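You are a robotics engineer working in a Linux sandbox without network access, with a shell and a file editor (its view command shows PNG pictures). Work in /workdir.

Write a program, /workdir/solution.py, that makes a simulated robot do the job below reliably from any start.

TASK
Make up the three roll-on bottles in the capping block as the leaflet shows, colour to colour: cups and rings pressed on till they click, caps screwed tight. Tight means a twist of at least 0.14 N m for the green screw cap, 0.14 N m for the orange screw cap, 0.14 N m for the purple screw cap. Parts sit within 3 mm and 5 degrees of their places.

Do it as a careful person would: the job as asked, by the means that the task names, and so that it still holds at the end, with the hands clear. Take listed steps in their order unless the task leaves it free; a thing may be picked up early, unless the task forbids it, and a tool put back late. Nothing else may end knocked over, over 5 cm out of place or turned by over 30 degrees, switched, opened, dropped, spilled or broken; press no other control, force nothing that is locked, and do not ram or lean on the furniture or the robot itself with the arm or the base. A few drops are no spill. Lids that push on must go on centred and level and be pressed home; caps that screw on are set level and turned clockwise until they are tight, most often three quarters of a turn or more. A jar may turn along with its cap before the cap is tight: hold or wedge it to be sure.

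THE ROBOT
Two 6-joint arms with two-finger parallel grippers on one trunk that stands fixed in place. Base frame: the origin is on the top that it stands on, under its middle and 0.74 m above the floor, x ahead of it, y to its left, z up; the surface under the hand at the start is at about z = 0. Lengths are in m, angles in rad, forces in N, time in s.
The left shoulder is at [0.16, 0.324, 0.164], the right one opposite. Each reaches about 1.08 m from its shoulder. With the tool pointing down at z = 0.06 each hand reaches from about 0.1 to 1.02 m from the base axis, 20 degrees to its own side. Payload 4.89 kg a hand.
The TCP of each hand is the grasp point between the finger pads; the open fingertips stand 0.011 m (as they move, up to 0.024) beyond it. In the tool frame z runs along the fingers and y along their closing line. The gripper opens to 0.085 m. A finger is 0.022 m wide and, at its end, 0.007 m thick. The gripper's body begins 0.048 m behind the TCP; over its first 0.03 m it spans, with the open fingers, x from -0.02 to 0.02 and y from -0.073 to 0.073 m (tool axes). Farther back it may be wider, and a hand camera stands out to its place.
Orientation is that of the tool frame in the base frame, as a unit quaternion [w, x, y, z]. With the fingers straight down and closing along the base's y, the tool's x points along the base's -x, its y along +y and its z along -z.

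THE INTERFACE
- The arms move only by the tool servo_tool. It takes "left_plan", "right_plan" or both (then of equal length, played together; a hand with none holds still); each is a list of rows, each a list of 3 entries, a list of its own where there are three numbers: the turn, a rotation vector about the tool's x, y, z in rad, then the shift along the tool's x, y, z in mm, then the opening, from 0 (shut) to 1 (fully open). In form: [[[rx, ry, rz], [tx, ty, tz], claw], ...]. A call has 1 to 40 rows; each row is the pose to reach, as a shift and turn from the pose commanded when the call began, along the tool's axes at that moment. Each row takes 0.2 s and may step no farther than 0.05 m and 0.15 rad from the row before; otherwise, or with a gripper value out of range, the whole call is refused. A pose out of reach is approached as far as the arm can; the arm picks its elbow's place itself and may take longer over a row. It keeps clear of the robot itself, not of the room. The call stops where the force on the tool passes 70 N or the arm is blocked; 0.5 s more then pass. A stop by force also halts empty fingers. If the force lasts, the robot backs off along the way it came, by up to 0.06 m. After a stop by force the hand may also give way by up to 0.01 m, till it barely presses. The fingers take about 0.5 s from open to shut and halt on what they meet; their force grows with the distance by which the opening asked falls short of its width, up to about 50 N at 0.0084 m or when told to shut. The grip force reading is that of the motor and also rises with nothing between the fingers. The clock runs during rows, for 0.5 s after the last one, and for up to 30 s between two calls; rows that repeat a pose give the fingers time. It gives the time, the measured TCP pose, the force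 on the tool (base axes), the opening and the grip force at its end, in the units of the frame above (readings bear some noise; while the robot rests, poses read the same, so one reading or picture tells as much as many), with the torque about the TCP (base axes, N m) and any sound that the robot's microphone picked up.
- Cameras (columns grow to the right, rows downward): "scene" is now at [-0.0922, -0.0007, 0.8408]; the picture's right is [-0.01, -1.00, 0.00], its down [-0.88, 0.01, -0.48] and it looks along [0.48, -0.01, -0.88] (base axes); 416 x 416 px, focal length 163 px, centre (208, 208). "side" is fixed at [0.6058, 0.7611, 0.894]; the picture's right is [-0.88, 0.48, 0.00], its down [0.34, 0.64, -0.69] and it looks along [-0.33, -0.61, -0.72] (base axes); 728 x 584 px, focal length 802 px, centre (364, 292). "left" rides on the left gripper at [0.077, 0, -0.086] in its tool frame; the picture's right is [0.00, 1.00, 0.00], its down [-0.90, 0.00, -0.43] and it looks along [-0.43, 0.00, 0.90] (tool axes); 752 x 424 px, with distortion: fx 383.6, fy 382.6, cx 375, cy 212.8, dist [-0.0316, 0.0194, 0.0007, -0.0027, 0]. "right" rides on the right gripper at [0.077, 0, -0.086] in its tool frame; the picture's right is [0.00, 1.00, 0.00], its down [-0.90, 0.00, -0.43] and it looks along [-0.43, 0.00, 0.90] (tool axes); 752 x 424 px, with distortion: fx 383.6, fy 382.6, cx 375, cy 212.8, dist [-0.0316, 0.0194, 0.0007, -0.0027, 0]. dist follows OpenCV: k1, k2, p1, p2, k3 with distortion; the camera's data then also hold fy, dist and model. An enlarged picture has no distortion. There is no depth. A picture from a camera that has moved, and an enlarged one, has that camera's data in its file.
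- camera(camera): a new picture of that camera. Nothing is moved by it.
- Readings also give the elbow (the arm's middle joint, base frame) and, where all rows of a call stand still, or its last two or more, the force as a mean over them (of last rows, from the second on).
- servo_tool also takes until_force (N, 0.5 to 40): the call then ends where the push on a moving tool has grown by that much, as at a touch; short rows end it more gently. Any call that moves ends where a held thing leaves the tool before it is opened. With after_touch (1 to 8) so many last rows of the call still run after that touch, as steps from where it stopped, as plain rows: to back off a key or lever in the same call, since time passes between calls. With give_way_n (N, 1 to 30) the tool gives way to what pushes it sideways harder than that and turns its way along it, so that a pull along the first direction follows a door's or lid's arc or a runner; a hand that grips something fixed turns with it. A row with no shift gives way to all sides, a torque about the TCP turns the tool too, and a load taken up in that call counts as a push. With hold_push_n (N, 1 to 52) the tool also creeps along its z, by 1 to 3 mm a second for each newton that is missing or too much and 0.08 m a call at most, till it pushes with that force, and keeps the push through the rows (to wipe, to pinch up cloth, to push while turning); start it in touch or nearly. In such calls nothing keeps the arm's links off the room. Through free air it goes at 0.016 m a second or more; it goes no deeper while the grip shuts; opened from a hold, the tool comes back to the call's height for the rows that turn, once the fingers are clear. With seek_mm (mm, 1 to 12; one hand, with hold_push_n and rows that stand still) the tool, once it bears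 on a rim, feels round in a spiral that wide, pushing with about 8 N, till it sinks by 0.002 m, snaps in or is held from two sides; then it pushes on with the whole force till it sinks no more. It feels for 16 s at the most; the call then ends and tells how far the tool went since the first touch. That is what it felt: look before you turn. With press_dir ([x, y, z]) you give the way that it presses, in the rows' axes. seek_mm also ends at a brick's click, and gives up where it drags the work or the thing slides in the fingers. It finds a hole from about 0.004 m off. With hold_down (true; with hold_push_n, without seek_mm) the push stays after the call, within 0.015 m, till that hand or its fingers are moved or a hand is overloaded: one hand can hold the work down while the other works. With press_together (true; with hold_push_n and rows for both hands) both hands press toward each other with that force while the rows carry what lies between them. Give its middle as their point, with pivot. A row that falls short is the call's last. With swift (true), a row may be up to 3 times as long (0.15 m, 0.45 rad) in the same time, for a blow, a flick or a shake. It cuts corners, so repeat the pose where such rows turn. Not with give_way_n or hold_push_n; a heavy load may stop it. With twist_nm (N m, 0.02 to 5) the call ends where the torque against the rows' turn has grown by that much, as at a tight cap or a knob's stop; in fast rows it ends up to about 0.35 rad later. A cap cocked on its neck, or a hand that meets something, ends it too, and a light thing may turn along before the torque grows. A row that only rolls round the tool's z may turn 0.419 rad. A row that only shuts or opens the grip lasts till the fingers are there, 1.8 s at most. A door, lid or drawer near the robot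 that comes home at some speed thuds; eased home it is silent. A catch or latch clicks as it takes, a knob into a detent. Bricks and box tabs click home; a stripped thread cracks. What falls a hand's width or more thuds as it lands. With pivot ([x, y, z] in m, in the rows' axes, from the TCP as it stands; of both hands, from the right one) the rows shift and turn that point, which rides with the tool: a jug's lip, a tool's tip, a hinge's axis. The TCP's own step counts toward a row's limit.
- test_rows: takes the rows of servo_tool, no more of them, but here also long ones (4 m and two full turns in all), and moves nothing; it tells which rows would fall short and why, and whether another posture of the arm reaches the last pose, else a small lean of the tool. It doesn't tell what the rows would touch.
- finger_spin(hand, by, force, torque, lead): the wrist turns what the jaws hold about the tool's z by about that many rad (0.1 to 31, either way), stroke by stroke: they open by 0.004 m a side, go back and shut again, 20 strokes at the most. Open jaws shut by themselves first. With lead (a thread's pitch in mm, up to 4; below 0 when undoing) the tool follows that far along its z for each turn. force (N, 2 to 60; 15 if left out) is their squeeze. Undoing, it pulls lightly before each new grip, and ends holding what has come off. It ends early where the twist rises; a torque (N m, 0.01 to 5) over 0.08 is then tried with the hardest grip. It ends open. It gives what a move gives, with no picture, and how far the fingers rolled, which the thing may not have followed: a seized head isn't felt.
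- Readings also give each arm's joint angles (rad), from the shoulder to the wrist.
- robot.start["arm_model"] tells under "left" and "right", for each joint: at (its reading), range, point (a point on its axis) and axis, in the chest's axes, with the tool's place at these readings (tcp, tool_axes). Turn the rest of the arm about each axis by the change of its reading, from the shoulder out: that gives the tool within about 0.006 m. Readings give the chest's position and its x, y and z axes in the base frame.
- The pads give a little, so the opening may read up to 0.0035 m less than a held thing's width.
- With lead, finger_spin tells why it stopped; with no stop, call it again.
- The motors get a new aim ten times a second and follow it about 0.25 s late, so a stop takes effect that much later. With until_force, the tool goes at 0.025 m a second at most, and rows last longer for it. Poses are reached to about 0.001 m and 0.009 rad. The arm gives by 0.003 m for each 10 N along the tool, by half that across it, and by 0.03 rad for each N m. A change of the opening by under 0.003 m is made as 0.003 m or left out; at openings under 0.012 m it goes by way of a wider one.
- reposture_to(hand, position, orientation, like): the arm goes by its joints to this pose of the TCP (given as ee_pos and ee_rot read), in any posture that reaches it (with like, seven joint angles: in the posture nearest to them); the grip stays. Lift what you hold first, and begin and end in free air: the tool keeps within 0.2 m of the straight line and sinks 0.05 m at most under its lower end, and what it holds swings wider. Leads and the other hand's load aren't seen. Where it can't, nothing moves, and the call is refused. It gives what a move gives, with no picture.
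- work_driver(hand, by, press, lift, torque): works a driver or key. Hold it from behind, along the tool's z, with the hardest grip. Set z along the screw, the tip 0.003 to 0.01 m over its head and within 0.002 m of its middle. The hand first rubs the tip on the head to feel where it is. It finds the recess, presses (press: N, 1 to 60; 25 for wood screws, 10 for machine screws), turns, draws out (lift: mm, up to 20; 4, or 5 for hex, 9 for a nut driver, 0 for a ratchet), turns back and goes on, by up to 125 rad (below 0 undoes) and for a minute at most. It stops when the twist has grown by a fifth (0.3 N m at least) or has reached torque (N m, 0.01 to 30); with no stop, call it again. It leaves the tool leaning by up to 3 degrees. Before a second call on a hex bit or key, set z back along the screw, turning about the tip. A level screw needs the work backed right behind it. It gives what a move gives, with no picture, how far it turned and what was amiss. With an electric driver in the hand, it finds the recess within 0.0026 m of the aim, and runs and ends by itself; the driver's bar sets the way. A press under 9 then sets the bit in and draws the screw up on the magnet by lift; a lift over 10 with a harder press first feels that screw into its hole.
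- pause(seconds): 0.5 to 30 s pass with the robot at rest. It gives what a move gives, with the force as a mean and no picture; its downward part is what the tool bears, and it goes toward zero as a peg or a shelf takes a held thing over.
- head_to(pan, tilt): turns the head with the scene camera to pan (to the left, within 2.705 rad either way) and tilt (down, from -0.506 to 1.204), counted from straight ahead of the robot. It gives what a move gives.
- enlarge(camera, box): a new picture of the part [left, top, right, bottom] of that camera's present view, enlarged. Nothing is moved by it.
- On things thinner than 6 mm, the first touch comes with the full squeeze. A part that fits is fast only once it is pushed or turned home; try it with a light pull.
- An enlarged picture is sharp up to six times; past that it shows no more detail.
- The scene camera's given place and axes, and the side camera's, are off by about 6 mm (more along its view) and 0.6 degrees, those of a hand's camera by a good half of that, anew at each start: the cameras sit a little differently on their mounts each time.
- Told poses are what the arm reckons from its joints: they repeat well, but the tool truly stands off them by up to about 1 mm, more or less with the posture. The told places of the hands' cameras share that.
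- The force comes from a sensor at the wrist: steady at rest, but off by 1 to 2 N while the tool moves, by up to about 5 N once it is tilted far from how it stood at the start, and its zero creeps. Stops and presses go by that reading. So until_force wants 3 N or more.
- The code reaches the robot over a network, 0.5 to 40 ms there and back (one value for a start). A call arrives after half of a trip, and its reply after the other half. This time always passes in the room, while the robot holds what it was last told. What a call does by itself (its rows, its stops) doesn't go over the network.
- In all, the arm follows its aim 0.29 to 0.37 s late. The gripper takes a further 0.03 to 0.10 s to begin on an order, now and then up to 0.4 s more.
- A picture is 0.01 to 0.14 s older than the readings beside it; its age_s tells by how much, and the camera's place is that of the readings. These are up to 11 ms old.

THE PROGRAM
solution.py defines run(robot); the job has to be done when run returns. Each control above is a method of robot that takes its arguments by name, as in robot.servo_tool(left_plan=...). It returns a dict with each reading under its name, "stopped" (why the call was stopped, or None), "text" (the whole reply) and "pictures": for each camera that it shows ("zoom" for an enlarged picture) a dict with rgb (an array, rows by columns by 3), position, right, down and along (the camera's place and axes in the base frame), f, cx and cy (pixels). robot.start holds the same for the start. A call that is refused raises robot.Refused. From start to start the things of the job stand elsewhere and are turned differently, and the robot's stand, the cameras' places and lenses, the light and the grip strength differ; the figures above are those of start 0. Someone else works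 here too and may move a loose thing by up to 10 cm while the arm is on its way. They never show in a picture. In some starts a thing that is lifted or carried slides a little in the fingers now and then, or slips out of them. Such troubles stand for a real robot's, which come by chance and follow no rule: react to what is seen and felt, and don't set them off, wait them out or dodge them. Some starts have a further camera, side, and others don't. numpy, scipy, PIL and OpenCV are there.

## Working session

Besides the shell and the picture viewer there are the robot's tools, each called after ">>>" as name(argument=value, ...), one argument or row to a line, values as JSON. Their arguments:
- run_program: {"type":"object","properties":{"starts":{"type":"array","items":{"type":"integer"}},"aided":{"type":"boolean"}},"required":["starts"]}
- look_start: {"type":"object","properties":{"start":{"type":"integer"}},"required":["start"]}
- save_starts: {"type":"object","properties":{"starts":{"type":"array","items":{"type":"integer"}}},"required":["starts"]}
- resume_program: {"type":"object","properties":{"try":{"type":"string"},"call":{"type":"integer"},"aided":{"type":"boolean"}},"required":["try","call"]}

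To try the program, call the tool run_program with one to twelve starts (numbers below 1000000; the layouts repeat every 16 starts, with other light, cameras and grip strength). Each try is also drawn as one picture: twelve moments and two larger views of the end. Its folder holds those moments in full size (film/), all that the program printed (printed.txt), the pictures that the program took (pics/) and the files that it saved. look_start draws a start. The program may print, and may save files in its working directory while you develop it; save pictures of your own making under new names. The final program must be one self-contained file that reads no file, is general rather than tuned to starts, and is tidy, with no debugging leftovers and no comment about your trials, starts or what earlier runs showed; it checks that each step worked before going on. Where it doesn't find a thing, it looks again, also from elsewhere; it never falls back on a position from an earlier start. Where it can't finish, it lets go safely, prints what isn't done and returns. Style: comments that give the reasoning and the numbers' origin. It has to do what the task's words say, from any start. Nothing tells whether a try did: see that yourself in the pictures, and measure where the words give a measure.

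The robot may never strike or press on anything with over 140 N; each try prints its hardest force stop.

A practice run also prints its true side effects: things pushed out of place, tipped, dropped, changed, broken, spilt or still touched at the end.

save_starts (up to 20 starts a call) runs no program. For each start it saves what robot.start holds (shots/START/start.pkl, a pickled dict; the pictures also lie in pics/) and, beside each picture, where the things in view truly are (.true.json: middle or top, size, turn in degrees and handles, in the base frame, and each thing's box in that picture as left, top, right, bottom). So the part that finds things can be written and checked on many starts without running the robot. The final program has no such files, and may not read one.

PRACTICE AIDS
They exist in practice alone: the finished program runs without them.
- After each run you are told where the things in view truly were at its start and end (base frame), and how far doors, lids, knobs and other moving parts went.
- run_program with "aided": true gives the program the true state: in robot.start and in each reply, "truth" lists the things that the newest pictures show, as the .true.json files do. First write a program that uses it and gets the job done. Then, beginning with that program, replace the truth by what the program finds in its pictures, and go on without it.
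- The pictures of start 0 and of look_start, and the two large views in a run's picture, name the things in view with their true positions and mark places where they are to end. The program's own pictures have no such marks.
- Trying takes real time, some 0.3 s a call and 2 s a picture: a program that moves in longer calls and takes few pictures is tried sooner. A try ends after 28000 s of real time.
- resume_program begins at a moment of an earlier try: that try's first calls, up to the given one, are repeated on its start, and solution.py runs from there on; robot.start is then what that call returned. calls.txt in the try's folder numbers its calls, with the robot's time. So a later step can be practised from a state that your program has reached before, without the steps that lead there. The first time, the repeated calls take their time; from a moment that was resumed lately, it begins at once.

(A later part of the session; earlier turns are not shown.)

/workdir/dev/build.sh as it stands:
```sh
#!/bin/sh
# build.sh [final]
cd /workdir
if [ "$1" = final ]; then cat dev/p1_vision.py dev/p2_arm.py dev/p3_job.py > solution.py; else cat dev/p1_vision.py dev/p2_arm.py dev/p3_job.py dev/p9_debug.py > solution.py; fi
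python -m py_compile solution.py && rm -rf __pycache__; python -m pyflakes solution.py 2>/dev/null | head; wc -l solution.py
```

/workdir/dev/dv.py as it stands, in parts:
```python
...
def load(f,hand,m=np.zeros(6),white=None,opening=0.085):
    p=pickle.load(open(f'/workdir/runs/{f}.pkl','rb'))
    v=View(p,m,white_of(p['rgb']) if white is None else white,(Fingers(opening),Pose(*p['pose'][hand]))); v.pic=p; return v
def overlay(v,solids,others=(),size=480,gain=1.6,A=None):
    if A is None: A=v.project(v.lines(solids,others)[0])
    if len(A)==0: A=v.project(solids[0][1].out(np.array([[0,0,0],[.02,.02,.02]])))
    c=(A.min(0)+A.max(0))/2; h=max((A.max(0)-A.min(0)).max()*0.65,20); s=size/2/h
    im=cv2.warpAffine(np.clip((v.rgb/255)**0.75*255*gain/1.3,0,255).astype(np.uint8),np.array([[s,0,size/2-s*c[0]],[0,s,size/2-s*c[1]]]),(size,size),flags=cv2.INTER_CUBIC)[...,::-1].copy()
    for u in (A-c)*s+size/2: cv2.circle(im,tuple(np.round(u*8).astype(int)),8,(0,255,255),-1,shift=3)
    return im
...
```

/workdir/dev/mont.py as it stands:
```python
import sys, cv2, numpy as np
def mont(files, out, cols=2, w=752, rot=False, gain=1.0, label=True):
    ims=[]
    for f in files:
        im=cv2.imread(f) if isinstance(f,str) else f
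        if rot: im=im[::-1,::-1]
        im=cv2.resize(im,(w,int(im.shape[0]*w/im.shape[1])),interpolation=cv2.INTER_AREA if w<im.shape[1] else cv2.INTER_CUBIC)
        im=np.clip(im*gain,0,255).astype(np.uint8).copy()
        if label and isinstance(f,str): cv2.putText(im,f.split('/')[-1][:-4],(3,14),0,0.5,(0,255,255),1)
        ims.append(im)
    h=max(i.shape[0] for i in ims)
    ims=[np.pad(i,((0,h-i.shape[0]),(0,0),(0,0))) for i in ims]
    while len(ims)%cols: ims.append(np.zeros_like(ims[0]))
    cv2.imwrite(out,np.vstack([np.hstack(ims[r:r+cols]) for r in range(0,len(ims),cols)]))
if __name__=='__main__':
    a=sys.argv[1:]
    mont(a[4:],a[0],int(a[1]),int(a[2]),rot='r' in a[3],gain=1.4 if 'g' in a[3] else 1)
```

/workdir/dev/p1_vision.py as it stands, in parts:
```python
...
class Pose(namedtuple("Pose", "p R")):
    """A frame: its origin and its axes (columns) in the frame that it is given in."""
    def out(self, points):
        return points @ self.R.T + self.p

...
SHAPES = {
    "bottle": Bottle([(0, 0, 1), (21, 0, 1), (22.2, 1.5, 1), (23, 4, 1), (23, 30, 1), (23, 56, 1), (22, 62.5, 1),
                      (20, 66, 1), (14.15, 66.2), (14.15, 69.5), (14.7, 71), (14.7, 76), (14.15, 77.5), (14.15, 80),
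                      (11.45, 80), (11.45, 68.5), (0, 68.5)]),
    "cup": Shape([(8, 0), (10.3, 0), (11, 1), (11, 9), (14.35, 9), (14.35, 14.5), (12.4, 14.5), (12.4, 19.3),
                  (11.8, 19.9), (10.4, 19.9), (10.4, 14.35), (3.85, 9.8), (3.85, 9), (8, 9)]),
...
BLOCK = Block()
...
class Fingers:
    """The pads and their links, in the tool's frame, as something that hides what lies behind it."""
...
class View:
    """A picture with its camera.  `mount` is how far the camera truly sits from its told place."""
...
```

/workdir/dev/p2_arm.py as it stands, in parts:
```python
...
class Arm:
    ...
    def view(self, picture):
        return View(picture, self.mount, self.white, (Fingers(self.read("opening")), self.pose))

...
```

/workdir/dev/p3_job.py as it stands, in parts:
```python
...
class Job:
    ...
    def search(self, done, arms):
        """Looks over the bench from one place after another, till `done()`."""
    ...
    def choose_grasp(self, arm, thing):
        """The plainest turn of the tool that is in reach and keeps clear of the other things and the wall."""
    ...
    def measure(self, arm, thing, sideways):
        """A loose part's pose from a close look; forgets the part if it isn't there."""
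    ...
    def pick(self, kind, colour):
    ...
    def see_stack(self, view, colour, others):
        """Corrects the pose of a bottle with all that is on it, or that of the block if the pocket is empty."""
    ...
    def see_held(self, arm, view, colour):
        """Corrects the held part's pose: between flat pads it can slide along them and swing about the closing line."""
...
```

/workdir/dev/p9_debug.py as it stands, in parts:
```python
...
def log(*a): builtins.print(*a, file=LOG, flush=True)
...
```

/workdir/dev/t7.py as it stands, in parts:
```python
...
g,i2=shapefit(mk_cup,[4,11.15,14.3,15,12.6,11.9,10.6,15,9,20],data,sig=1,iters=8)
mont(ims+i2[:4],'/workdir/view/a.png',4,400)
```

```bash
cd /workdir; grep -v truth runs/015_start0/log.txt | cut -c1-210 | sed -n '1,150p'
```

```text
prepare()
  calibrate(right)
    find_block(right)
      #1 r t=3/2 n=10 [299.5   0.4 249.7] h=0 l=-0 j7=0.77 F=[-0.1, 0.4, 0.2] Tz=0.0 op=85.1 g=0.1  
      #2 camera right
      #3 r t=6/5 n=8 [ 299.3 -119.5  250.4] h=0 l=-0 j7=0.54 F=[0.4, 0.4, 0.2] Tz=-0.01 op=85.1 g=0.0  
      #4 camera right
      #5 r t=9/8 n=11 [301.1 119.4 249.5] h=-0 l=-0 j7=0.93 F=[0.0, 0.0, 0.0] Tz=-0.02 op=85.1 g=0.1  
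      #6 camera right
    find_block -> view6 [8.7s]
    #7 r t=12/11 n=12 [346.  -50.2 139.9] h=75 l=0 j7=-0.68 F=[0.3, 0.6, 0.2] Tz=0.0 op=85.1 g=0.1  
    #8 camera right
    #9 r t=15/14 n=12 [346.4  20.  115.1] h=0 l=0 j7=0.73 F=[-0.3, 0.1, -0.1] Tz=-0.02 op=85.1 g=0.0  
    #10 camera right
    #11 r t=17/16 n=7 [ 345.8 -119.9  114.6] h=0 l=-0 j7=0.48 F=[0.3, 0.6, -0.2] Tz=0.0 op=85.1 g=0.0  
    #12 camera right
    #13 r t=20/19 n=12 [346.7 -49.9 140.4] h=-74 l=-0 j7=1.92 F=[0.5, 0.2, -0.1] Tz=-0.01 op=85.1 g=0.1  
    #14 camera right
    calibrate() -> [[-2.  -0.4  3.2  1.4 -0.1  4.4], [345.1 -49.6   0. ] h=0.1 lean=[0. 0.], 0.98717946] [1.3s]
  #15 r t=26/25 n=20 [ 344.9 -329.4  290.6] h=-0 l=15 j7=-0.12 F=[0.0, 0.7, 0.4] Tz=0.02 op=85.1 g=0.1  
  calibrate(left)
    find_block(left)
      #16 l t=32/29 n=24 [300.6  -0.2 249.5] h=-0 l=0 j7=0.77 F=[0.4, -0.4, 0.0] Tz=0.02 op=85.1 g=0.1  
      #17 camera left
    find_block -> view17 [5.1s]
    #18 l t=35/33 n=12 [344.8 -50.3 139.9] h=75 l=0 j7=2.09 F=[0.7, -0.8, 0.0] Tz=-0.01 op=85.1 g=0.1  
    #19 camera left
    #20 l t=38/35 n=12 [344.4  19.5 114.9] h=0 l=0 j7=0.69 F=[0.3, -0.6, -0.4] Tz=0.0 op=85.1 g=0.1  
    #21 camera left
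    #22 l t=40/38 n=7 [ 345.6 -121.2  115.3] h=0 l=0 j7=0.87 F=[0.2, -0.4, -0.8] Tz=-0.01 op=85.1 g=0.0  
    #23 camera left
    #24 l t=43/41 n=12 [345.2 -51.2 139.6] h=-74 l=-0 j7=-0.52 F=[0.5, -1.2, -1.0] Tz=0.0 op=85.1 g=0.0  
    #25 camera left
    calibrate() -> [[-0.5  0.4 -1.7 -1.5  1.4  6.3], [345.1 -50.9   0. ] h=-0.0 lean=[0. 0.], 1.0] [0.8s]
  search(<function Job.prepare.<locals>.<lambda> at 0x7f6c14b03c40>, [left, right])
    #26 l t=49/46 n=20 [344.5 229.8 290.1] h=-0 l=15 j7=0.15 F=[-0.1, -1.1, -0.1] Tz=-0.02 op=85.1 g=0.1  
    #27 camera left
    NEW <green cup [321.5 165.1   3.6] h=0.0 lean=[0. 0.] s=0.47>
    NEW <green bottle [419.7 235.2   7.3] h=-1.6 lean=[-0.  0.] s=0.43>
    NEW <orange bottle [405.4 151.    6.2] h=-20.6 lean=[ 0. -0.] s=0.53>
    NEW <orange cup [351.1 334.1   5.1] h=0.0 lean=[-0. -0.] s=0.43>
    NEW <purple bottle [434.5 319.1   6.5] h=-5.3 lean=[-0.  0.] s=0.43>
    NEW <purple cup [336.3 249.5   4.4] h=0.0 lean=[-0.  0.] s=0.41>
    NEW <white ball [236.7 180.    8.4] h=-0.0 lean=[0. 0.] s=1.00>
    NEW <white ball [251.5 264.6   8.6] h=0.0 lean=[-0. -0.] s=1.00>
    NEW <white ball [266.1 349.7   7.7] h=0.0 lean=[-0. -0.] s=1.00>
    take_in 8.4s
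    #28 r t=59/62 n=5 [ 344.8 -330.4  290.8] h=-0 l=15 j7=-0.13 F=[0.2, 0.7, 0.1] Tz=0.02 op=85.1 g=0.0  
    #29 camera right
    NEW <green cap [ 415.5 -326.7    7.8] h=-0.0 lean=[-0. -0.] s=0.66>
    NEW <green ring [ 308.5 -416.5    3.2] h=-0.0 lean=[-0.  0.] s=0.41>
    NEW <orange cap [ 419.  -412.1    6.7] h=0.0 lean=[-0. -0.] s=0.73>
    NEW <orange ring [ 302.7 -244.8    5. ] h=-0.0 lean=[0. 0.] s=0.45>
    NEW <purple cap [ 413.  -241.3    7.3] h=0.0 lean=[-0.  0.] s=0.66>
    NEW <purple ring [ 305.7 -330.4    3.3] h=-0.0 lean=[0. 0.] s=0.49>
    take_in 5.6s
fit_part(bottle, purple)
  pick(bottle, purple)
    locate(bottle, purple)
      search(<function Job.locate.<locals>.<lambda> at 0x7f6c14b03c40>, [left, right])
    locate -> <purple bottle [434.5 319.1   6.5] h=-5.3 lean=[-0.  0.] s=0.43> [0.0s]
    choose_grasp(left, <purple bottle [434.5 319.1   6.5] h=-5.3 lean=[-0.  0.] s=0.43>)
    choose_grasp -> R(h=-5,lean=42) [3.8s]
    #31 l t=68/75 n=14 [484.3 314.9 115.6] h=-5 l=42 j7=-0.09 F=[0.3, -1.5, -0.1] Tz=-0.08 op=61.1 g=0.0  
    #32 camera left
    take_in 0.3s
    measure(left, <purple bottle [434.5 319.1   6.5] h=-5.3 lean=[-0.  0.] s=0.43>, 2.5)
      #33 enlarge left
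      find view33 ['bottle'] -> fit([434.3 318.6   8. ] h=-5.6 lean=[0. 0.] agree=0.63) moved [-0.2 -0.5 -0. ] [0.5s]
    measure -> <purple bottle [434.3 318.6   8. ] h=-5.6 lean=[0. 0.] s=0.43> [1.4s]
    #34 l t=71/79 n=3 [474.  314.9 105.7] h=-5 l=42 j7=-0.09 F=[0.1, -1.7, -0.6] Tz=-0.11 op=61.1 g=0.1  
    #35 l t=74/81 n=12 [443.9 317.2  71.9] h=-6 l=42 j7=-0.10 F=[-0.5, -1.8, -0.8] Tz=-0.13 op=61.1 g=0.0 {'until_force': 6} 
    measure(left, <purple bottle [434.3 318.6   8. ] h=-5.6 lean=[0. 0.] s=0.43>, 1.2)
      #36 enlarge left
      find view36 ['bottle'] -> fit([434.4 318.3   7.5] h=-5.4 lean=[0. 0.] agree=0.58) moved [ 0.1 -0.3 -0.5] [0.4s]
    measure -> <purple bottle [434.4 318.3   7.5] h=-5.4 lean=[0. 0.] s=0.43> [1.0s]
    #37 l t=76/84 n=3 [444.1 317.2  72.1] h=-6 l=42 j7=-0.10 F=[0.1, -1.7, 0.4] Tz=-0.1 op=44.8 g=13.4  
  pick -> left [16.0s]
  set_in(left, purple)
    #38 l t=77/86 n=5 [443.9 317.   91.7] h=-6 l=42 j7=-0.10 F=[0.0, -0.6, -1.7] Tz=-0.03 op=44.8 g=14.0  
    #39 l t=82/90 n=19 [ 389.2 -129.1  137.4] h=-1 l=42 j7=0.52 F=[-0.2, -1.7, -0.6] Tz=-0.11 op=44.8 g=14.0  
    #40 camera left
    see_held(left, view40, purple)
      find view40 ['bottle'] -> fit([ 378.1 -129.2   71.3] h=-0.0 lean=[0.4 0.6] agree=0.72) moved [-1.3 -0.2 -1.5] [0.6s]
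    see_stack(view40, purple, [[bottle, [ 378.1 -129.2   71.3] h=-0.0 lean=[0.4 0.6]]])
      find view40 ['block'] -> fit([345.1 -50.5   0.3] h=-0.1 lean=[0. 0.] agree=1.00) moved [-0.   0.3  0.3] [0.4s]
    #41 l t=84/96 n=5 [ 355.8 -127.7  117.4] h=-1 l=41 j7=0.54 F=[-1.0, -1.3, -1.6] Tz=-0.08 op=44.8 g=13.7  
    #42 l t=90/103 n=23 [ 356.2 -127.8   78.3] h=-1 l=41 j7=0.54 F=[0.1, -2.0, 0.2] Tz=-0.09 op=44.8 g=13.6 {'until_force': 5} {'stopped': "stopped in row 22 (left hand): the force on the tool changed by as muc
    #43 l t=91/104 n=3 [ 356.2 -127.8   78.3] h=-1 l=41 j7=0.54 F=[0.2, -1.7, -0.1] Tz=-0.1 op=55.5 g=0.0  
    #44 l t=93/106 n=6 [ 356.1 -127.8  108.4] h=-1 l=41 j7=0.54 F=[-0.5, -1.7, -0.6] Tz=-0.12 op=55.5 g=0.2  
  inspect(left, purple)
    #45 l t=96/108 n=11 [ 345.2 -128.4  144.9] h=-0 l=-0 j7=0.87 F=[0.9, -1.5, -0.6] Tz=0.0 op=55.5 g=0.1  
    #46 enlarge left
    see_stack(view46, purple, [])
      find view46 ['bottle'] -> fit([ 345.6 -128.9   14.3] h=-0.7 lean=[0. 0.] agree=0.69) moved [ 0.6 -0.4  0. ] [0.6s]
fit_part(bottle, orange)
  pick(bottle, orange)
    locate(bottle, orange)
      search(<function Job.locate.<locals>.<lambda> at 0x7f6bfef139c0>, [left, right])
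    locate -> <orange bottle [405.4 151.    6.2] h=-20.6 lean=[ 0. -0.] s=0.53> [0.0s]
    choose_grasp(left, <orange bottle [405.4 151.    6.2] h=-20.6 lean=[ 0. -0.] s=0.53>)
    choose_grasp -> R(h=-21,lean=28) [0.6s]
    #48 l t=100/112 n=13 [435.  139.6 124.3] h=-21 l=28 j7=-0.01 F=[-0.1, -1.3, -0.2] Tz=-0.03 op=61.4 g=0.1  
    #49 camera left
    take_in 0.2s
    measure(left, <orange bottle [405.4 151.    6.2] h=-20.6 lean=[ 0. -0.] s=0.53>, 2.5)
      #50 enlarge left
      find view50 ['bottle'] -> fit([405.1 150.8   8. ] h=-20.9 lean=[ 0. -0.] agree=0.56) moved [-0.3 -0.1  0. ] [0.5s]
    measure -> <orange bottle [405.1 150.8   8. ] h=-20.9 lean=[ 0. -0.] s=0.53> [1.4s]
    #51 l t=102/116 n=3 [428.7 141.6 112.6] h=-21 l=28 j7=-0.01 F=[0.5, -0.7, -0.1] Tz=0.01 op=61.4 g=0.0  
    #52 l t=105/118 n=12 [409.7 149.2  73.2] h=-21 l=28 j7=-0.01 F=[0.7, -0.9, 0.5] Tz=0.0 op=61.4 g=0.2 {'until_force': 6} 
    measure(left, <orange bottle [405.1 150.8   8. ] h=-20.9 lean=[ 0. -0.] s=0.53>, 1.2)
      #53 enlarge left
      find view53 ['bottle'] -> fit([405.1 150.7   8.1] h=-20.4 lean=[0. 0.] agree=0.64) moved [-0.  -0.1  0.1] [0.5s]
    measure -> <orange bottle [405.1 150.7   8.1] h=-20.4 lean=[0. 0.] s=0.53> [1.2s]
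    #54 l t=107/122 n=3 [409.  149.1  73.2] h=-21 l=28 j7=-0.01 F=[0.9, -1.4, 0.4] Tz=-0.01 op=44.8 g=13.0  
  pick -> left [13.1s]
  set_in(left, orange)
    #55 l t=109/125 n=5 [408.5 149.3  93. ] h=-21 l=28 j7=-0.01 F=[0.3, -0.5, -1.4] Tz=0.02 op=44.8 g=13.4  
    #56 l t=112/129 n=11 [372.7 -51.  145.6] h=-1 l=28 j7=0.55 F=[0.3, -1.6, -1.4] Tz=-0.09 op=44.8 g=14.0  
    #57 camera left
    see_held(left, view57, orange)
      find view57 ['bottle'] -> fit([368.9 -51.6  80.1] h=-1.0 lean=[-0.2 -1.2] agree=0.65) moved [ 0.2 -0.6 -0.3] [0.6s]
    see_stack(view57, orange, [[bottle, [368.9 -51.6  80.1] h=-1.0 lean=[-0.2 -1.2]]])
      find view57 ['block'] -> fit([344.8 -50.7   0.3] h=-0.0 lean=[0. 0.] agree=0.95) moved [-0.3 -0.2  0. ] [0.4s]
    #58 l t=114/134 n=5 [350.5 -50.1 116.9] h=0 l=29 j7=0.58 F=[-0.4, -1.3, -1.7] Tz=-0.05 op=44.8 g=13.2  
    #59 l t=119/142 n=23 [350.2 -50.3  79.2] h=0 l=29 j7=0.58 F=[-0.4, -1.2, 0.0] Tz=-0.03 op=44.8 g=13.0 {'until_force': 5} {'stopped': "stopped in row 21 (left hand): the force on the tool changed by as much 
    #60 l t=120/144 n=3 [350.1 -50.3  79.2] h=0 l=29 j7=0.58 F=[-0.4, -0.9, -0.4] Tz=-0.01 op=55.5 g=0.1  
    #61 l t=122/145 n=6 [350.2 -50.3 109. ] h=0 l=29 j7=0.58 F=[-0.2, -1.4, -0.5] Tz=-0.09 op=55.5 g=0.0  
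  inspect(left, orange)
    #62 l t=125/147 n=9 [344.8 -50.7 144.8] h=-0 l=0 j7=0.78 F=[0.8, -1.9, -1.4] Tz=-0.01 op=55.5 g=0.1  
    #63 enlarge left
    see_stack(view63, orange, [])
      find view63 ['bottle'] -> fit([344.  -50.8  14.3] h=0.1 lean=[0. 0.] agree=0.68) moved [-0.8 -0.1  0. ] [0.6s]
fit_part(bottle, green)
  pick(bottle, green)
    locate(bottle, green)
      search(<function Job.locate.<locals>.<lambda> at 0x7f6bfef139c0>, [left, right])
    locate -> <green bottle [419.7 235.2   7.3] h=-1.6 lean=[-0.  0.] s=0.43> [0.0s]
    choose_grasp(left, <green bottle [419.7 235.2   7.3] h=-1.6 lean=[-0.  0.] s=0.43>)
    choose_grasp -> R(h=-2,lean=0) [0.6s]
    #65 l t=129/151 n=13 [419.9 235.1 129.2] h=-2 l=0 j7=0.11 F=[1.5, -1.0, -0.2] Tz=0.0 op=61.1 g=0.1  
    #66 camera left
    take_in 0.2s
    measure(left, <green bottle [419.7 235.2   7.3] h=-1.6 lean=[-0.  0.] s=0.43>, 2.5)
      #67 enlarge left
      find view67 ['bottle'] -> fit([419.3 234.3   8.1] h=-2.1 lean=[0. 0.] agree=0.72) moved [-0.4 -0.8  0.1] [0.6s]
    measure -> <green bottle [419.3 234.3   8.1] h=-2.1 lean=[0. 0.] s=0.43> [1.5s]
    #68 l t=131/155 n=3 [419.7 233.8 115.6] h=-2 l=0 j7=0.10 F=[1.2, -1.1, -0.3] Tz=0.02 op=61.1 g=0.0  
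    #69 l t=134/157 n=12 [419.8 234.   70.1] h=-2 l=0 j7=0.10 F=[1.7, -1.4, -0.7] Tz=0.0 op=61.1 g=0.1 {'until_force': 6} 
```

View /workdir/runs/015_start0/film.png

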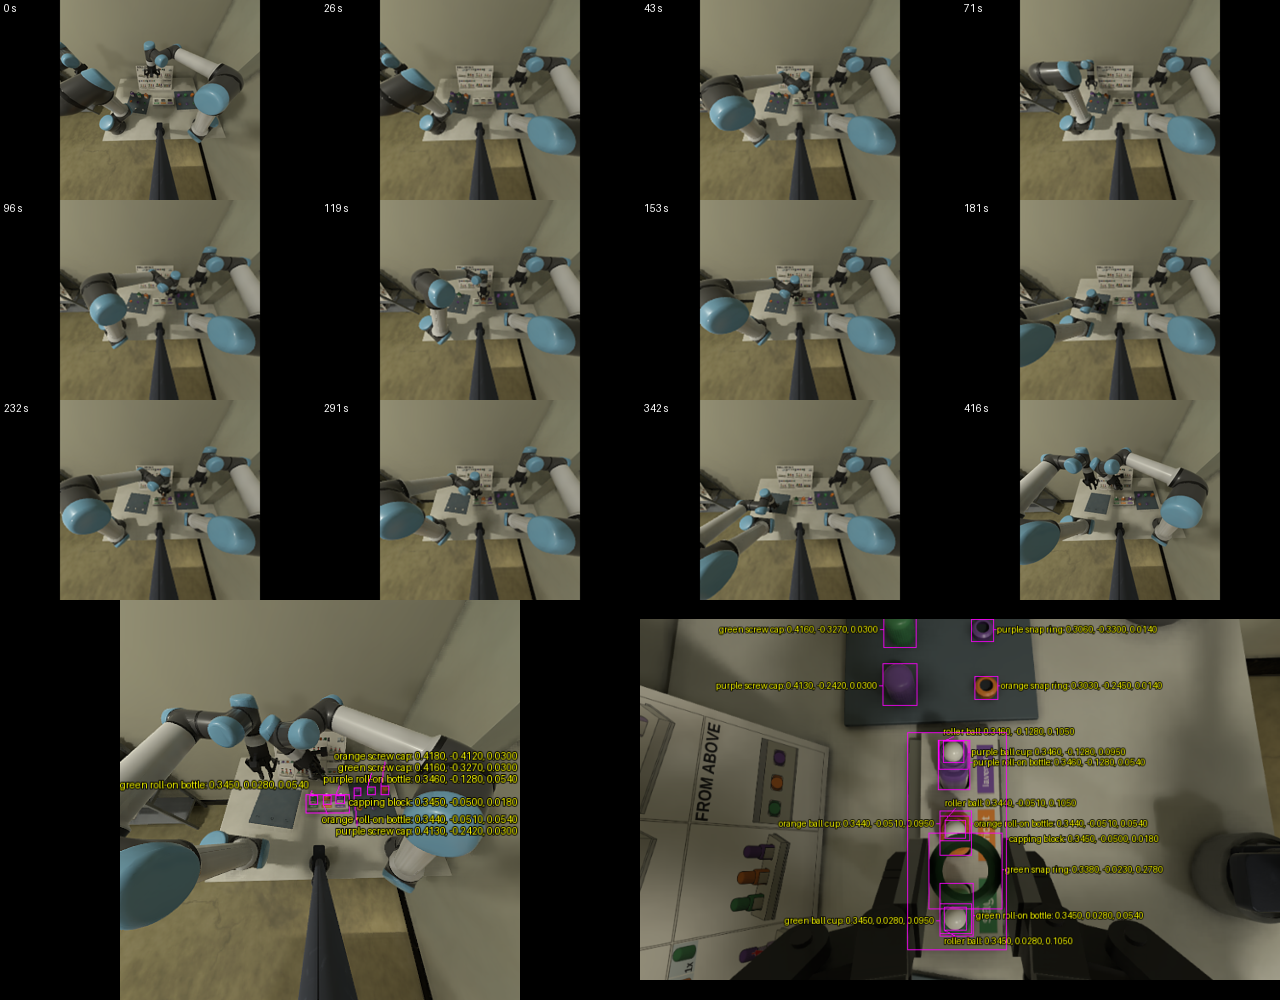

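```bash
cd /workdir && cat > dev/lg.sh <<'E'
#!/bin/sh
# lg.sh RUNDIR [from-regex] [n lines] : compact log
grep -v -e truth -e 'locate' -e 'search(' -e 'take_in ' -e 'measure ->' -e 'measure(' -e 'see_held(' -e 'see_stack(' -e ' camera ' -e ' enlarge ' -e 'pick(' -e 'pick ->' -e 'choose_grasp(' /workdir/runs/$1*/log.txt | sed -e 's/^ *//' -e "s/'stopped': \"stopped in //" -e 's/the force on the tool changed by as much.*/touch/' -e "s/{'until_force': \([0-9]*\)}/uf\1/" -e 's/  */ /g' -e 's/lean=\[-*0\. -*0\.\]//' -e 's/ j7=[-0-9.]*//' | awk -v pat="$2" 'f||$0~pat{f=1;print}' | cut -c1-${W:-190} | head -${3:-100}
E
chmod +x dev/lg.sh; dev/lg.sh 015 'fit_part.cup, purple' 40; echo ...; dev/lg.sh 015 'fit_part.ball, green' 60; grep -e find.view -e heard -e choose_grasp.- runs/015_start0/log.txt | sed -e 's/^ *//' -e 's/.*uf.*heard/heard/' | cut -c1-150 | sed -n '25,70p'
```

```text
fit_part(cup, purple)
choose_grasp -> R(h=-0,lean=0) [2.4s]
#82 l t=159/193 n=12 [337.2 249.4 93.4] h=-0 l=0 F=[0.0, -0.8, -0.6] Tz=0.01 op=44.4 g=0.1 
find view84 ['cup'] -> fit([336. 249.2 8.5] h=0.0 lean=[ 0. -0.] agree=0.69) moved [-0.3 -0.3 0.5] [0.5s]
#85 l t=162/197 n=3 [336.1 249.5 82.7] h=0 l=0 F=[1.4, -1.0, -0.6] Tz=0.01 op=44.4 g=0.1 
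#86 l t=164/200 n=11 [336.4 249.4 37.3] h=0 l=0 F=[1.0, -0.8, -0.4] Tz=0.02 op=44.4 g=0.1 uf6 
find view87 ['cup'] -> fit([335.6 249.6 8. ] h=0.0 lean=[ 0. -0.] agree=0.01) moved [-0.4 0.4 -0. ] [0.5s]
PRINT purple cup: it isn't where it was
fit_part(cup, purple)
#88 l t=168/204 n=13 [344.9 229. 289.9] h=-0 l=15 F=[0.2, -1.5, -0.5] Tz=-0.04 op=44.4 g=0.1 
NEW <purple cup [264.2 221.3 4.3] h=0.0  s=0.43>
choose_grasp -> R(h=75,lean=0) [2.4s]
#91 l t=175/212 n=21 [264.5 221.6 93.3] h=75 l=-0 F=[0.0, -0.7, -0.1] Tz=0.0 op=44.4 g=0.0 
find view93 ['cup'] -> fit([264.7 221.2 8.4] h=0.0 lean=[ 0. -0.] agree=0.58) moved [ 0.5 -0.1 0.4] [0.6s]
#94 l t=178/216 n=3 [264.4 221.4 83. ] h=75 l=-0 F=[0.1, -1.1, 0.4] Tz=0.0 op=44.4 g=0.0 
#95 l t=181/218 n=12 [264.6 221.3 37.2] h=75 l=-0 F=[-0.1, -1.5, -0.6] Tz=0.01 op=44.4 g=0.0 uf6 
find view96 ['cup'] -> fit([264.9 221.1 8.5] h=0.0  agree=0.65) moved [ 0.2 -0.1 0.5] [0.5s]
#97 l t=183/222 n=3 [264.6 221.3 37.3] h=75 l=-0 F=[0.6, -0.9, -0.4] Tz=0.0 op=28.5 g=19.2 
set_in(left, purple)
#98 l t=184/225 n=5 [264.5 221.5 57.3] h=75 l=-0 F=[0.0, -0.8, -0.6] Tz=-0.02 op=28.5 g=18.9 
#99 l t=189/232 n=18 [ 345.3 -128.9 172.5] h=75 l=-0 F=[0.6, -1.3, -0.1] Tz=-0.01 op=28.5 g=18.5 
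find view100 ['cup'] -> fit([ 345.9 -129.3 143.6] h=-0.0 lean=[0.1 0.2] agree=0.65) moved [ 0.5 -0.2 -0. ] [0.8s]
find view100 ['bottle'] -> fit([ 345.5 -129. 14.3] h=0.2 lean=[-0. 0.3] agree=0.68) moved [-0.1 0.1 0. ] [0.6s]
#101 l t=192/238 n=5 [ 345.5 -129.1 137.9] h=75 l=-0 F=[1.0, -1.5, -0.4] Tz=0.0 op=28.5 g=19.0 
#102 l t=195/244 n=16 [ 345.5 -129.1 115.6] h=75 l=-0 F=[0.3, -1.5, -0.6] Tz=0.0 op=28.5 g=18.7 uf5 {row 14 (left hand): touch
#103 l t=197/246 n=3 [ 345.5 -129.1 115.6] h=75 l=-0 F=[0.3, -1.5, -0.9] Tz=-0.01 op=38.9 g=0.1 
#104 l t=198/247 n=6 [ 345.2 -128.9 146. ] h=75 l=-0 F=[0.3, -1.0, -0.7] Tz=-0.02 op=38.9 g=0.1 
press(left, cup, purple)
inspect(left, purple)
#105 l t=202/250 n=14 [ 346.5 -129. 158.5] h=0 l=0 F=[0.9, -1.3, -0.7] Tz=-0.03 op=38.9 g=0.0 
find view106 ['bottle', 'cup'] -> fit([ 345.4 -128.9 14.5] h=-1.2 lean=[0.1 0.6] agree=0.54) moved [-0.1 0.1 0.1] [1.3s]
#107 l t=205/255 n=4 [ 346.6 -129. 139.9] h=0 l=0 F=[0.3, -0.3, -0.7] Tz=0.01 op=15.5 g=0.1 
#108 l t=208/260 n=17 [ 346.8 -128.8 129.3] h=0 l=0 F=[0.3, -0.2, 1.8] Tz=0.0 op=15.5 g=0.3 uf25 {row 13 (left hand): touch
#109 l t=210/262 n=6 [ 346.7 -129.4 159.5] h=-0 l=-0 F=[-0.1, -1.4, -1.6] Tz=-0.02 op=15.5 g=0.0 
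inspect(left, purple)
#110 l t=211/263 n=5 [ 346.7 -129.3 160.5] h=0 l=-0 F=[-0.1, -1.0, -1.6] Tz=-0.01 op=15.5 g=0.1 
find view111 ['bottle', 'cup'] -> fit([ 345.2 -129. 14.5] h=-1.1 lean=[0. 0.3] agree=0.59) moved [-0.1 -0.1 0. ] [1.3s]
fit_part(cup, orange)
choose_grasp -> R(h=-0,lean=0) [3.0s]
#113 l t=219/272 n=19 [351.1 334.4 95. ] h=0 l=-0 F=[0.6, -1.0, -1.0] Tz=0.0 op=44.8 g=0.1 
...
fit_part(ball, green)
#193 test_rows left hand would fall short: row 1, 2 (row 1: the arm would meet the robot's body; short by 0.003 m a
#194 test_rows left hand would fall short: row 2 (row 2: the arm would meet the robot's body; short by 0.025 m and 
#195 test_rows left hand would fall short: row 1, 2 (row 1: the arm would meet the robot's body; short by 0.009 m a
#196 test_rows left hand would fall short: row 2 (row 2: the arm would meet the robot's body; short by 0.025 m and 
#197 test_rows left hand would fall short: row 1, 2 (row 1: the arm would meet the robot's body; short by 0.007 m a
#198 test_rows left hand would fall short: row 2 (row 2: the arm would meet the robot's body; short by 0.025 m and 
#199 test_rows left hand would fall short: row 2 (row 2: the arm would meet the robot's body; short by 0.051 m and 
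#200 test_rows left hand would fall short: row 2 (row 2: the arm would meet the robot's body; short by 0.025 m and 
#201 test_rows left hand would fall short: row 2 (row 2: the arm would meet the robot's body; short by 0.025 m and 
#202 test_rows left hand would fall short: row 2 (row 2: the arm would meet the robot's body; short by 0.025 m and 
#203 test_rows left hand would fall short: row 2 (row 2: the arm would meet the robot's body; short by 0.025 m and 
#204 test_rows left hand would fall short: row 2 (row 2: the arm would meet the robot's body; short by 0.025 m and 
#205 test_rows left hand would fall short: row 2 (row 2: the arm would meet the robot's body; short by 0.025 m and 
#206 test_rows left hand would fall short: row 2 (row 2: the arm would meet the robot's body; short by 0.025 m and 
choose_grasp -> R(h=-0,lean=7) [5.3s]
#208 l t=365/465 n=18 [271.8 349.5 97.3] h=0 l=7 F=[0.6, -0.4, -0.2] Tz=0.01 op=36.3 g=0.0 
find view210 ['ball'] -> fit([266.4 347.1 12.8] h=-0.0  agree=1.00) moved [ 0.2 -2.6 0.8] [0.2s]
#211 l t=367/467 n=3 [270.9 347.3 87.6] h=0 l=7 F=[0.6, -0.7, -0.1] Tz=-0.01 op=36.3 g=0.0 
#212 l t=370/469 n=12 [265.7 347.2 42.8] h=0 l=7 F=[1.4, -1.3, -0.2] Tz=-0.01 op=36.3 g=0.2 uf6 
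find view213 ['ball'] -> fit([266.5 347.3 12.8] h=0.0  agree=1.00) moved [0.1 0.2 0.8] [0.2s]
#214 l t=372/472 n=3 [265.7 347.2 42.8] h=-0 l=7 F=[1.0, -2.1, -0.3] Tz=-0.02 op=20.0 g=18.0 
set_in(left, green)
#215 l t=374/474 n=5 [265.8 347.3 62.7] h=-0 l=7 F=[1.5, -0.8, -0.9] Tz=-0.03 op=20.0 g=17.5 
#216 l t=378/478 n=17 [350. 26.9 185.1] h=-0 l=7 F=[1.1, -0.9, -1.0] Tz=0.0 op=20.0 g=17.7 
find view217 ['ball'] -> fit([351.4 26.4 153.9] h=-0.0  agree=0.84) moved [ 0.6 -0.5 -1.2] [0.3s]
find view217 ['bottle', 'cup'] -> fit([344.2 27.3 14.4] h=0.1 lean=[0.1 0.3] agree=0.68) moved [-0.1 -0.1 -0. ] [1.5s]
#218 l t=381/484 n=5 [343.2 27.2 151.9] h=-0 l=7 F=[0.6, -1.2, -0.2] Tz=-0.01 op=20.0 g=17.8 
#219 l t=384/488 n=17 [343.6 27.6 130. ] h=-0 l=7 F=[0.4, -1.4, 0.7] Tz=-0.02 op=20.0 g=17.8 uf5 {row 14 (left hand): touch
#220 l t=386/490 n=3 [343.6 27.6 130. ] h=-0 l=7 F=[0.6, -1.4, -0.3] Tz=-0.02 op=29.6 g=0.1 
#221 l t=388/491 n=6 [343.7 27.7 159.9] h=-0 l=7 F=[0.6, -1.1, -0.4] Tz=-0.02 op=29.6 g=0.1 
inspect(left, green)
#222 l t=389/493 n=5 [344.7 27.6 169.3] h=0 l=-0 F=[1.1, -1.3, 0.0] Tz=-0.01 op=29.6 g=0.1 
find view223 ['bottle', 'cup', 'ball'] -> fit([344.1 27.5 14.4] h=0.1 lean=[0. 0.4] agree=0.57) moved [-0.1 0.1 0. ] [1.5s]
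fit_part(ring, green)
#224 l t=394/498 n=13 [343.8 228.8 290.8] h=0 l=15 F=[1.0, -1.4, -0.4] Tz=-0.04 op=29.6 g=0.0 
choose_grasp -> R(h=90,lean=35) [1.8s]
#226 r t=401/504 n=24 [ 308.7 -374.4 79.8] h=90 l=35 F=[-0.5, 0.4, 0.7] Tz=0.05 op=45.1 g=0.0 
find view228 ['ring'] -> fit([ 308.9 -415. 8.4] h=-0.0  agree=0.89) moved [0.4 1.5 0.4] [0.2s]
#229 r t=403/507 n=3 [ 308.7 -380.8 73.5] h=90 l=35 F=[-0.5, 0.6, 0.5] Tz=0.03 op=45.1 g=0.1 
#230 r t=406/509 n=12 [ 308.7 -406.5 35.5] h=90 l=35 F=[-0.8, 0.6, 0.3] Tz=0.05 op=45.1 g=0.0 uf6 
find view231 ['ring'] -> fit([ 308.9 -414.8 8.1] h=-0.0  agree=0.85) moved [-0.1 0.2 0.1] [0.3s]
#232 r t=408/512 n=3 [ 308.8 -406.4 35.8] h=90 l=35 F=[-0.7, 0.6, 0.5] Tz=0.03 op=29.2 g=19.6 
set_in(right, green)
#233 r t=409/515 n=5 [ 308.5 -406.4 55.5] h=90 l=35 F=[-1.1, 0.7, 0.2] Tz=0.05 op=29.2 g=19.0 
#234 r t=413/521 n=21 [338.9 -14.3 178.4] h=90 l=35 F=[-0.6, 0.1, 0.7] Tz=0.04 op=29.2 g=19.6 {'right hand out of reach, approached as far as the arm can': 'row 16 (row 16: the arm would mee
PRINT green ring: the right hand was stopped on its way
PRINT Not done: the right hand was stopped on its way
#235 l t=414/522 n=3 [344.2 228.8 291.9] h=0 l=15 F=[0.7, -1.4, -0.4] Tz=-0.05 op=29.6 g=0.0 {'left hand out of reach, approached as far as the arm can': 'row 1 (row 1: the arm would meet th
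#236 r t=416/524 n=6 [338.6 -14.2 300.3] h=90 l=35 F=[-0.7, 0.1, 0.1] Tz=0.06 op=29.2 g=19.4 
END 524.3103573322296
find view100 ['cup'] -> fit([ 345.9 -129.3  143.6] h=-0.0 lean=[0.1 0.2] agree=0.65) moved [ 0.5 -0.2 -0. ] [0.8s]
find view100 ['bottle'] -> fit([ 345.5 -129.    14.3] h=0.2 lean=[-0.   0.3] agree=0.68) moved [-0.1  0.1  0. ] [0.6s]
find view106 ['bottle', 'cup'] -> fit([ 345.4 -128.9   14.5] h=-1.2 lean=[0.1 0.6] agree=0.54) moved [-0.1  0.1  0.1] [1.3s]
#108 l t=208/260 n=17 [ 346.8 -128.8  129.3] h=0 l=0 j7=0.87 F=[0.3, -0.2, 1.8] Tz=0.0 op=15.5 g=0.3 {'until_force': 25} {'stopped': "stopped in row 1
find view111 ['bottle', 'cup'] -> fit([ 345.2 -129.    14.5] h=-1.1 lean=[0.  0.3] agree=0.59) moved [-0.1 -0.1  0. ] [1.3s]
choose_grasp -> R(h=-0,lean=0) [3.0s]
find view115 ['cup'] -> fit([350.3 332.8   8.5] h=0.0 lean=[-0.  0.] agree=0.73) moved [-0.9 -1.3  0.5] [0.6s]
find view118 ['cup'] -> fit([350.3 332.8   8.6] h=0.0 lean=[ 0. -0.] agree=0.75) moved [ 0.1 -0.   0.6] [0.6s]
find view122 ['cup'] -> fit([345.  -50.9 146.4] h=0.0 lean=[ 0.  -0.2] agree=0.70) moved [-0.2 -0.7  1.5] [0.5s]
find view122 ['bottle'] -> fit([343.7 -50.7  14.3] h=0.2 lean=[ 0. -0.] agree=0.72) moved [-0.5  0.2  0. ] [0.6s]
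find view128 ['bottle', 'cup'] -> fit([344.2 -51.1  14.5] h=-1.0 lean=[0.  0.2] agree=0.54) moved [ 0.5 -0.4  0.2] [1.3s]
find view133 ['bottle', 'cup'] -> fit([343.8 -50.9  14.6] h=-0.5 lean=[0.2 0.6] agree=0.59) moved [-0.4  0.2  0.2] [1.4s]
#135 l t=259/330 n=18 [345.3 -52.2 129.2] h=0 l=-0 j7=0.79 F=[-0.4, 0.2, 3.0] Tz=0.0 op=15.5 g=0.1 {'until_force': 40} {'stopped': "stopped in row 17 
choose_grasp -> R(h=-0,lean=0) [1.6s]
find view140 ['cup'] -> fit([320.9 165.3   8.6] h=0.0 lean=[ 0. -0.] agree=0.67) moved [-0.6  0.2  0.6] [0.6s]
find view143 ['cup'] -> fit([321.3 165.4   8.5] h=0.0 lean=[ 0. -0.] agree=0.64) moved [0.4 0.1 0.5] [0.5s]
find view147 ['cup'] -> fit([343.6  26.3 144.3] h=0.0 lean=[-0.  -0.2] agree=0.69) moved [ 0.2 -0.8  0.1] [0.7s]
find view147 ['bottle'] -> fit([344.4  27.1  14.2] h=0.1 lean=[0.  0.1] agree=0.65) moved [-0.  -0.2  0. ] [0.6s]
find view153 ['bottle', 'cup'] -> fit([344.8  27.2  14.4] h=0.4 lean=[-0.1  0.1] agree=0.56) moved [0.4 0.1 0.1] [1.1s]
#155 l t=294/379 n=18 [345.4  26.9 129.4] h=-0 l=0 j7=0.66 F=[0.0, -1.0, 1.9] Tz=0.01 op=15.5 g=0.6 {'until_force': 25} {'stopped': "stopped in row 13
find view158 ['bottle', 'cup'] -> fit([344.3  27.4  14.4] h=-0.3 lean=[0.  0.2] agree=0.56) moved [-0.5  0.2  0. ] [1.2s]
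choose_grasp -> R(h=-0,lean=0) [2.0s]
find view162 ['ball'] -> fit([237.4 179.8  12.8] h=-0.0 lean=[ 0. -0.] agree=1.00) moved [ 0.7 -0.2  0.8] [0.1s]
find view165 ['ball'] -> fit([237.3 179.7  12.6] h=0.0 lean=[-0. -0.] agree=0.94) moved [-0.1 -0.1  0.6] [0.2s]
find view169 ['ball'] -> fit([ 346.9 -130.5  153.7] h=0.0 lean=[-0.  0.] agree=0.82) moved [ 1.  -0.6 -0.8] [0.2s]
find view169 ['bottle', 'cup'] -> fit([ 345.3 -129.1   14.5] h=-1.0 lean=[0.  0.4] agree=0.74) moved [ 0.1 -0.1  0. ] [1.4s]
find view175 ['bottle', 'cup', 'ball'] -> fit([ 345.2 -128.5   14.5] h=-1.1 lean=[0.  0.4] agree=0.60) moved [-0.1  0.6 -0. ] [1.5s]
choose_grasp -> R(h=-0,lean=0) [2.5s]
find view179 ['ball'] -> fit([251.9 263.5  12.9] h=-0.0 lean=[ 0. -0.] agree=1.00) moved [ 0.4 -1.1  0.9] [0.2s]
find view182 ['ball'] -> fit([251.9 263.6  12.8] h=-0.0 lean=[-0. -0.] agree=0.89) moved [-0.   0.   0.8] [0.2s]
find view186 ['ball'] -> fit([345.9 -51.8 157.3] h=-0.0 lean=[-0.  0.] agree=0.91) moved [ 1.  -0.7  2. ] [0.2s]
find view186 ['bottle', 'cup'] -> fit([343.8 -51.2  14.6] h=0.1 lean=[0.1 0.4] agree=0.76) moved [ 0.1 -0.3 -0. ] [1.5s]
find view192 ['bottle', 'cup', 'ball'] -> fit([343.8 -51.2  14.5] h=0.1 lean=[0.  0.4] agree=0.59) moved [-0.   0.  -0.1] [1.5s]
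choose_grasp -> R(h=-0,lean=7) [5.3s]
find view210 ['ball'] -> fit([266.4 347.1  12.8] h=-0.0 lean=[0. 0.] agree=1.00) moved [ 0.2 -2.6  0.8] [0.2s]
find view213 ['ball'] -> fit([266.5 347.3  12.8] h=0.0 lean=[-0.  0.] agree=1.00) moved [0.1 0.2 0.8] [0.2s]
find view217 ['ball'] -> fit([351.4  26.4 153.9] h=-0.0 lean=[-0.  0.] agree=0.84) moved [ 0.6 -0.5 -1.2] [0.3s]
find view217 ['bottle', 'cup'] -> fit([344.2  27.3  14.4] h=0.1 lean=[0.1 0.3] agree=0.68) moved [-0.1 -0.1 -0. ] [1.5s]
find view223 ['bottle', 'cup', 'ball'] -> fit([344.1  27.5  14.4] h=0.1 lean=[0.  0.4] agree=0.57) moved [-0.1  0.1  0. ] [1.5s]
choose_grasp -> R(h=90,lean=35) [1.8s]
find view228 ['ring'] -> fit([ 308.9 -415.     8.4] h=-0.0 lean=[-0.  0.] agree=0.89) moved [0.4 1.5 0.4] [0.2s]
find view231 ['ring'] -> fit([ 308.9 -414.8    8.1] h=-0.0 lean=[-0.  0.] agree=0.85) moved [-0.1  0.2  0.1] [0.3s]
```

```bash
cd /workdir && cat >> dev/dv.py <<'E'
def rdir(r,s=None): return sorted(glob.glob(f'/workdir/runs/{r:03d}_start{"*" if s is None else s}'))[0]
def vload(d,n):
    p=pickle.load(open(f'{d}/v{n:03d}.pkl','rb')); p['rgb']=cv2.imread(f'{d}/v{n:03d}.png')[...,::-1].copy()
    return View(p,p['mount'],p['white'],(Fingers(p['opening']),Pose(*p['tool'])))
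def sol(L): return [(BLOCK if k=='block' else SHAPES[k],Pose(*p)) for k,p in L]
def fits(d):
    f=open(d+'/fits.pkl','rb'); out=[]
    while True:
        try: out.append(pickle.load(f))
        except EOFError: return out
E
cat > dev/ov.py <<'E'
# ov.py RUN START cols size view[:k] ...   overlays of logged fits
from dv import *
d=rdir(int(sys.argv[1]),sys.argv[2]); F=fits(d); ims=[]
for a in sys.argv[5:]:
    n,k=(a.split(':')+['0'])[:2]; f=[x for x in F if x['n']==int(n)][int(k)]
    im=overlay(vload(d,int(n)),sol(f['solids']),sol(f['others']),size=int(sys.argv[4])); cv2.putText(im,f"{a} {f['agree']:.2f}",(3,14),0,0.5,(0,255,255),1); ims.append(im)
mont(ims,'/workdir/view/a.png',int(sys.argv[3]),int(sys.argv[4]))
E
cd dev && python ov.py 15 0 3 600 158 217:1 223 143 231 69 2>&1 | tail -1;  python ov.py 15 0 3 600 158 217:1 223 143 231 70
```

```text
IndexError: list index out of range
```

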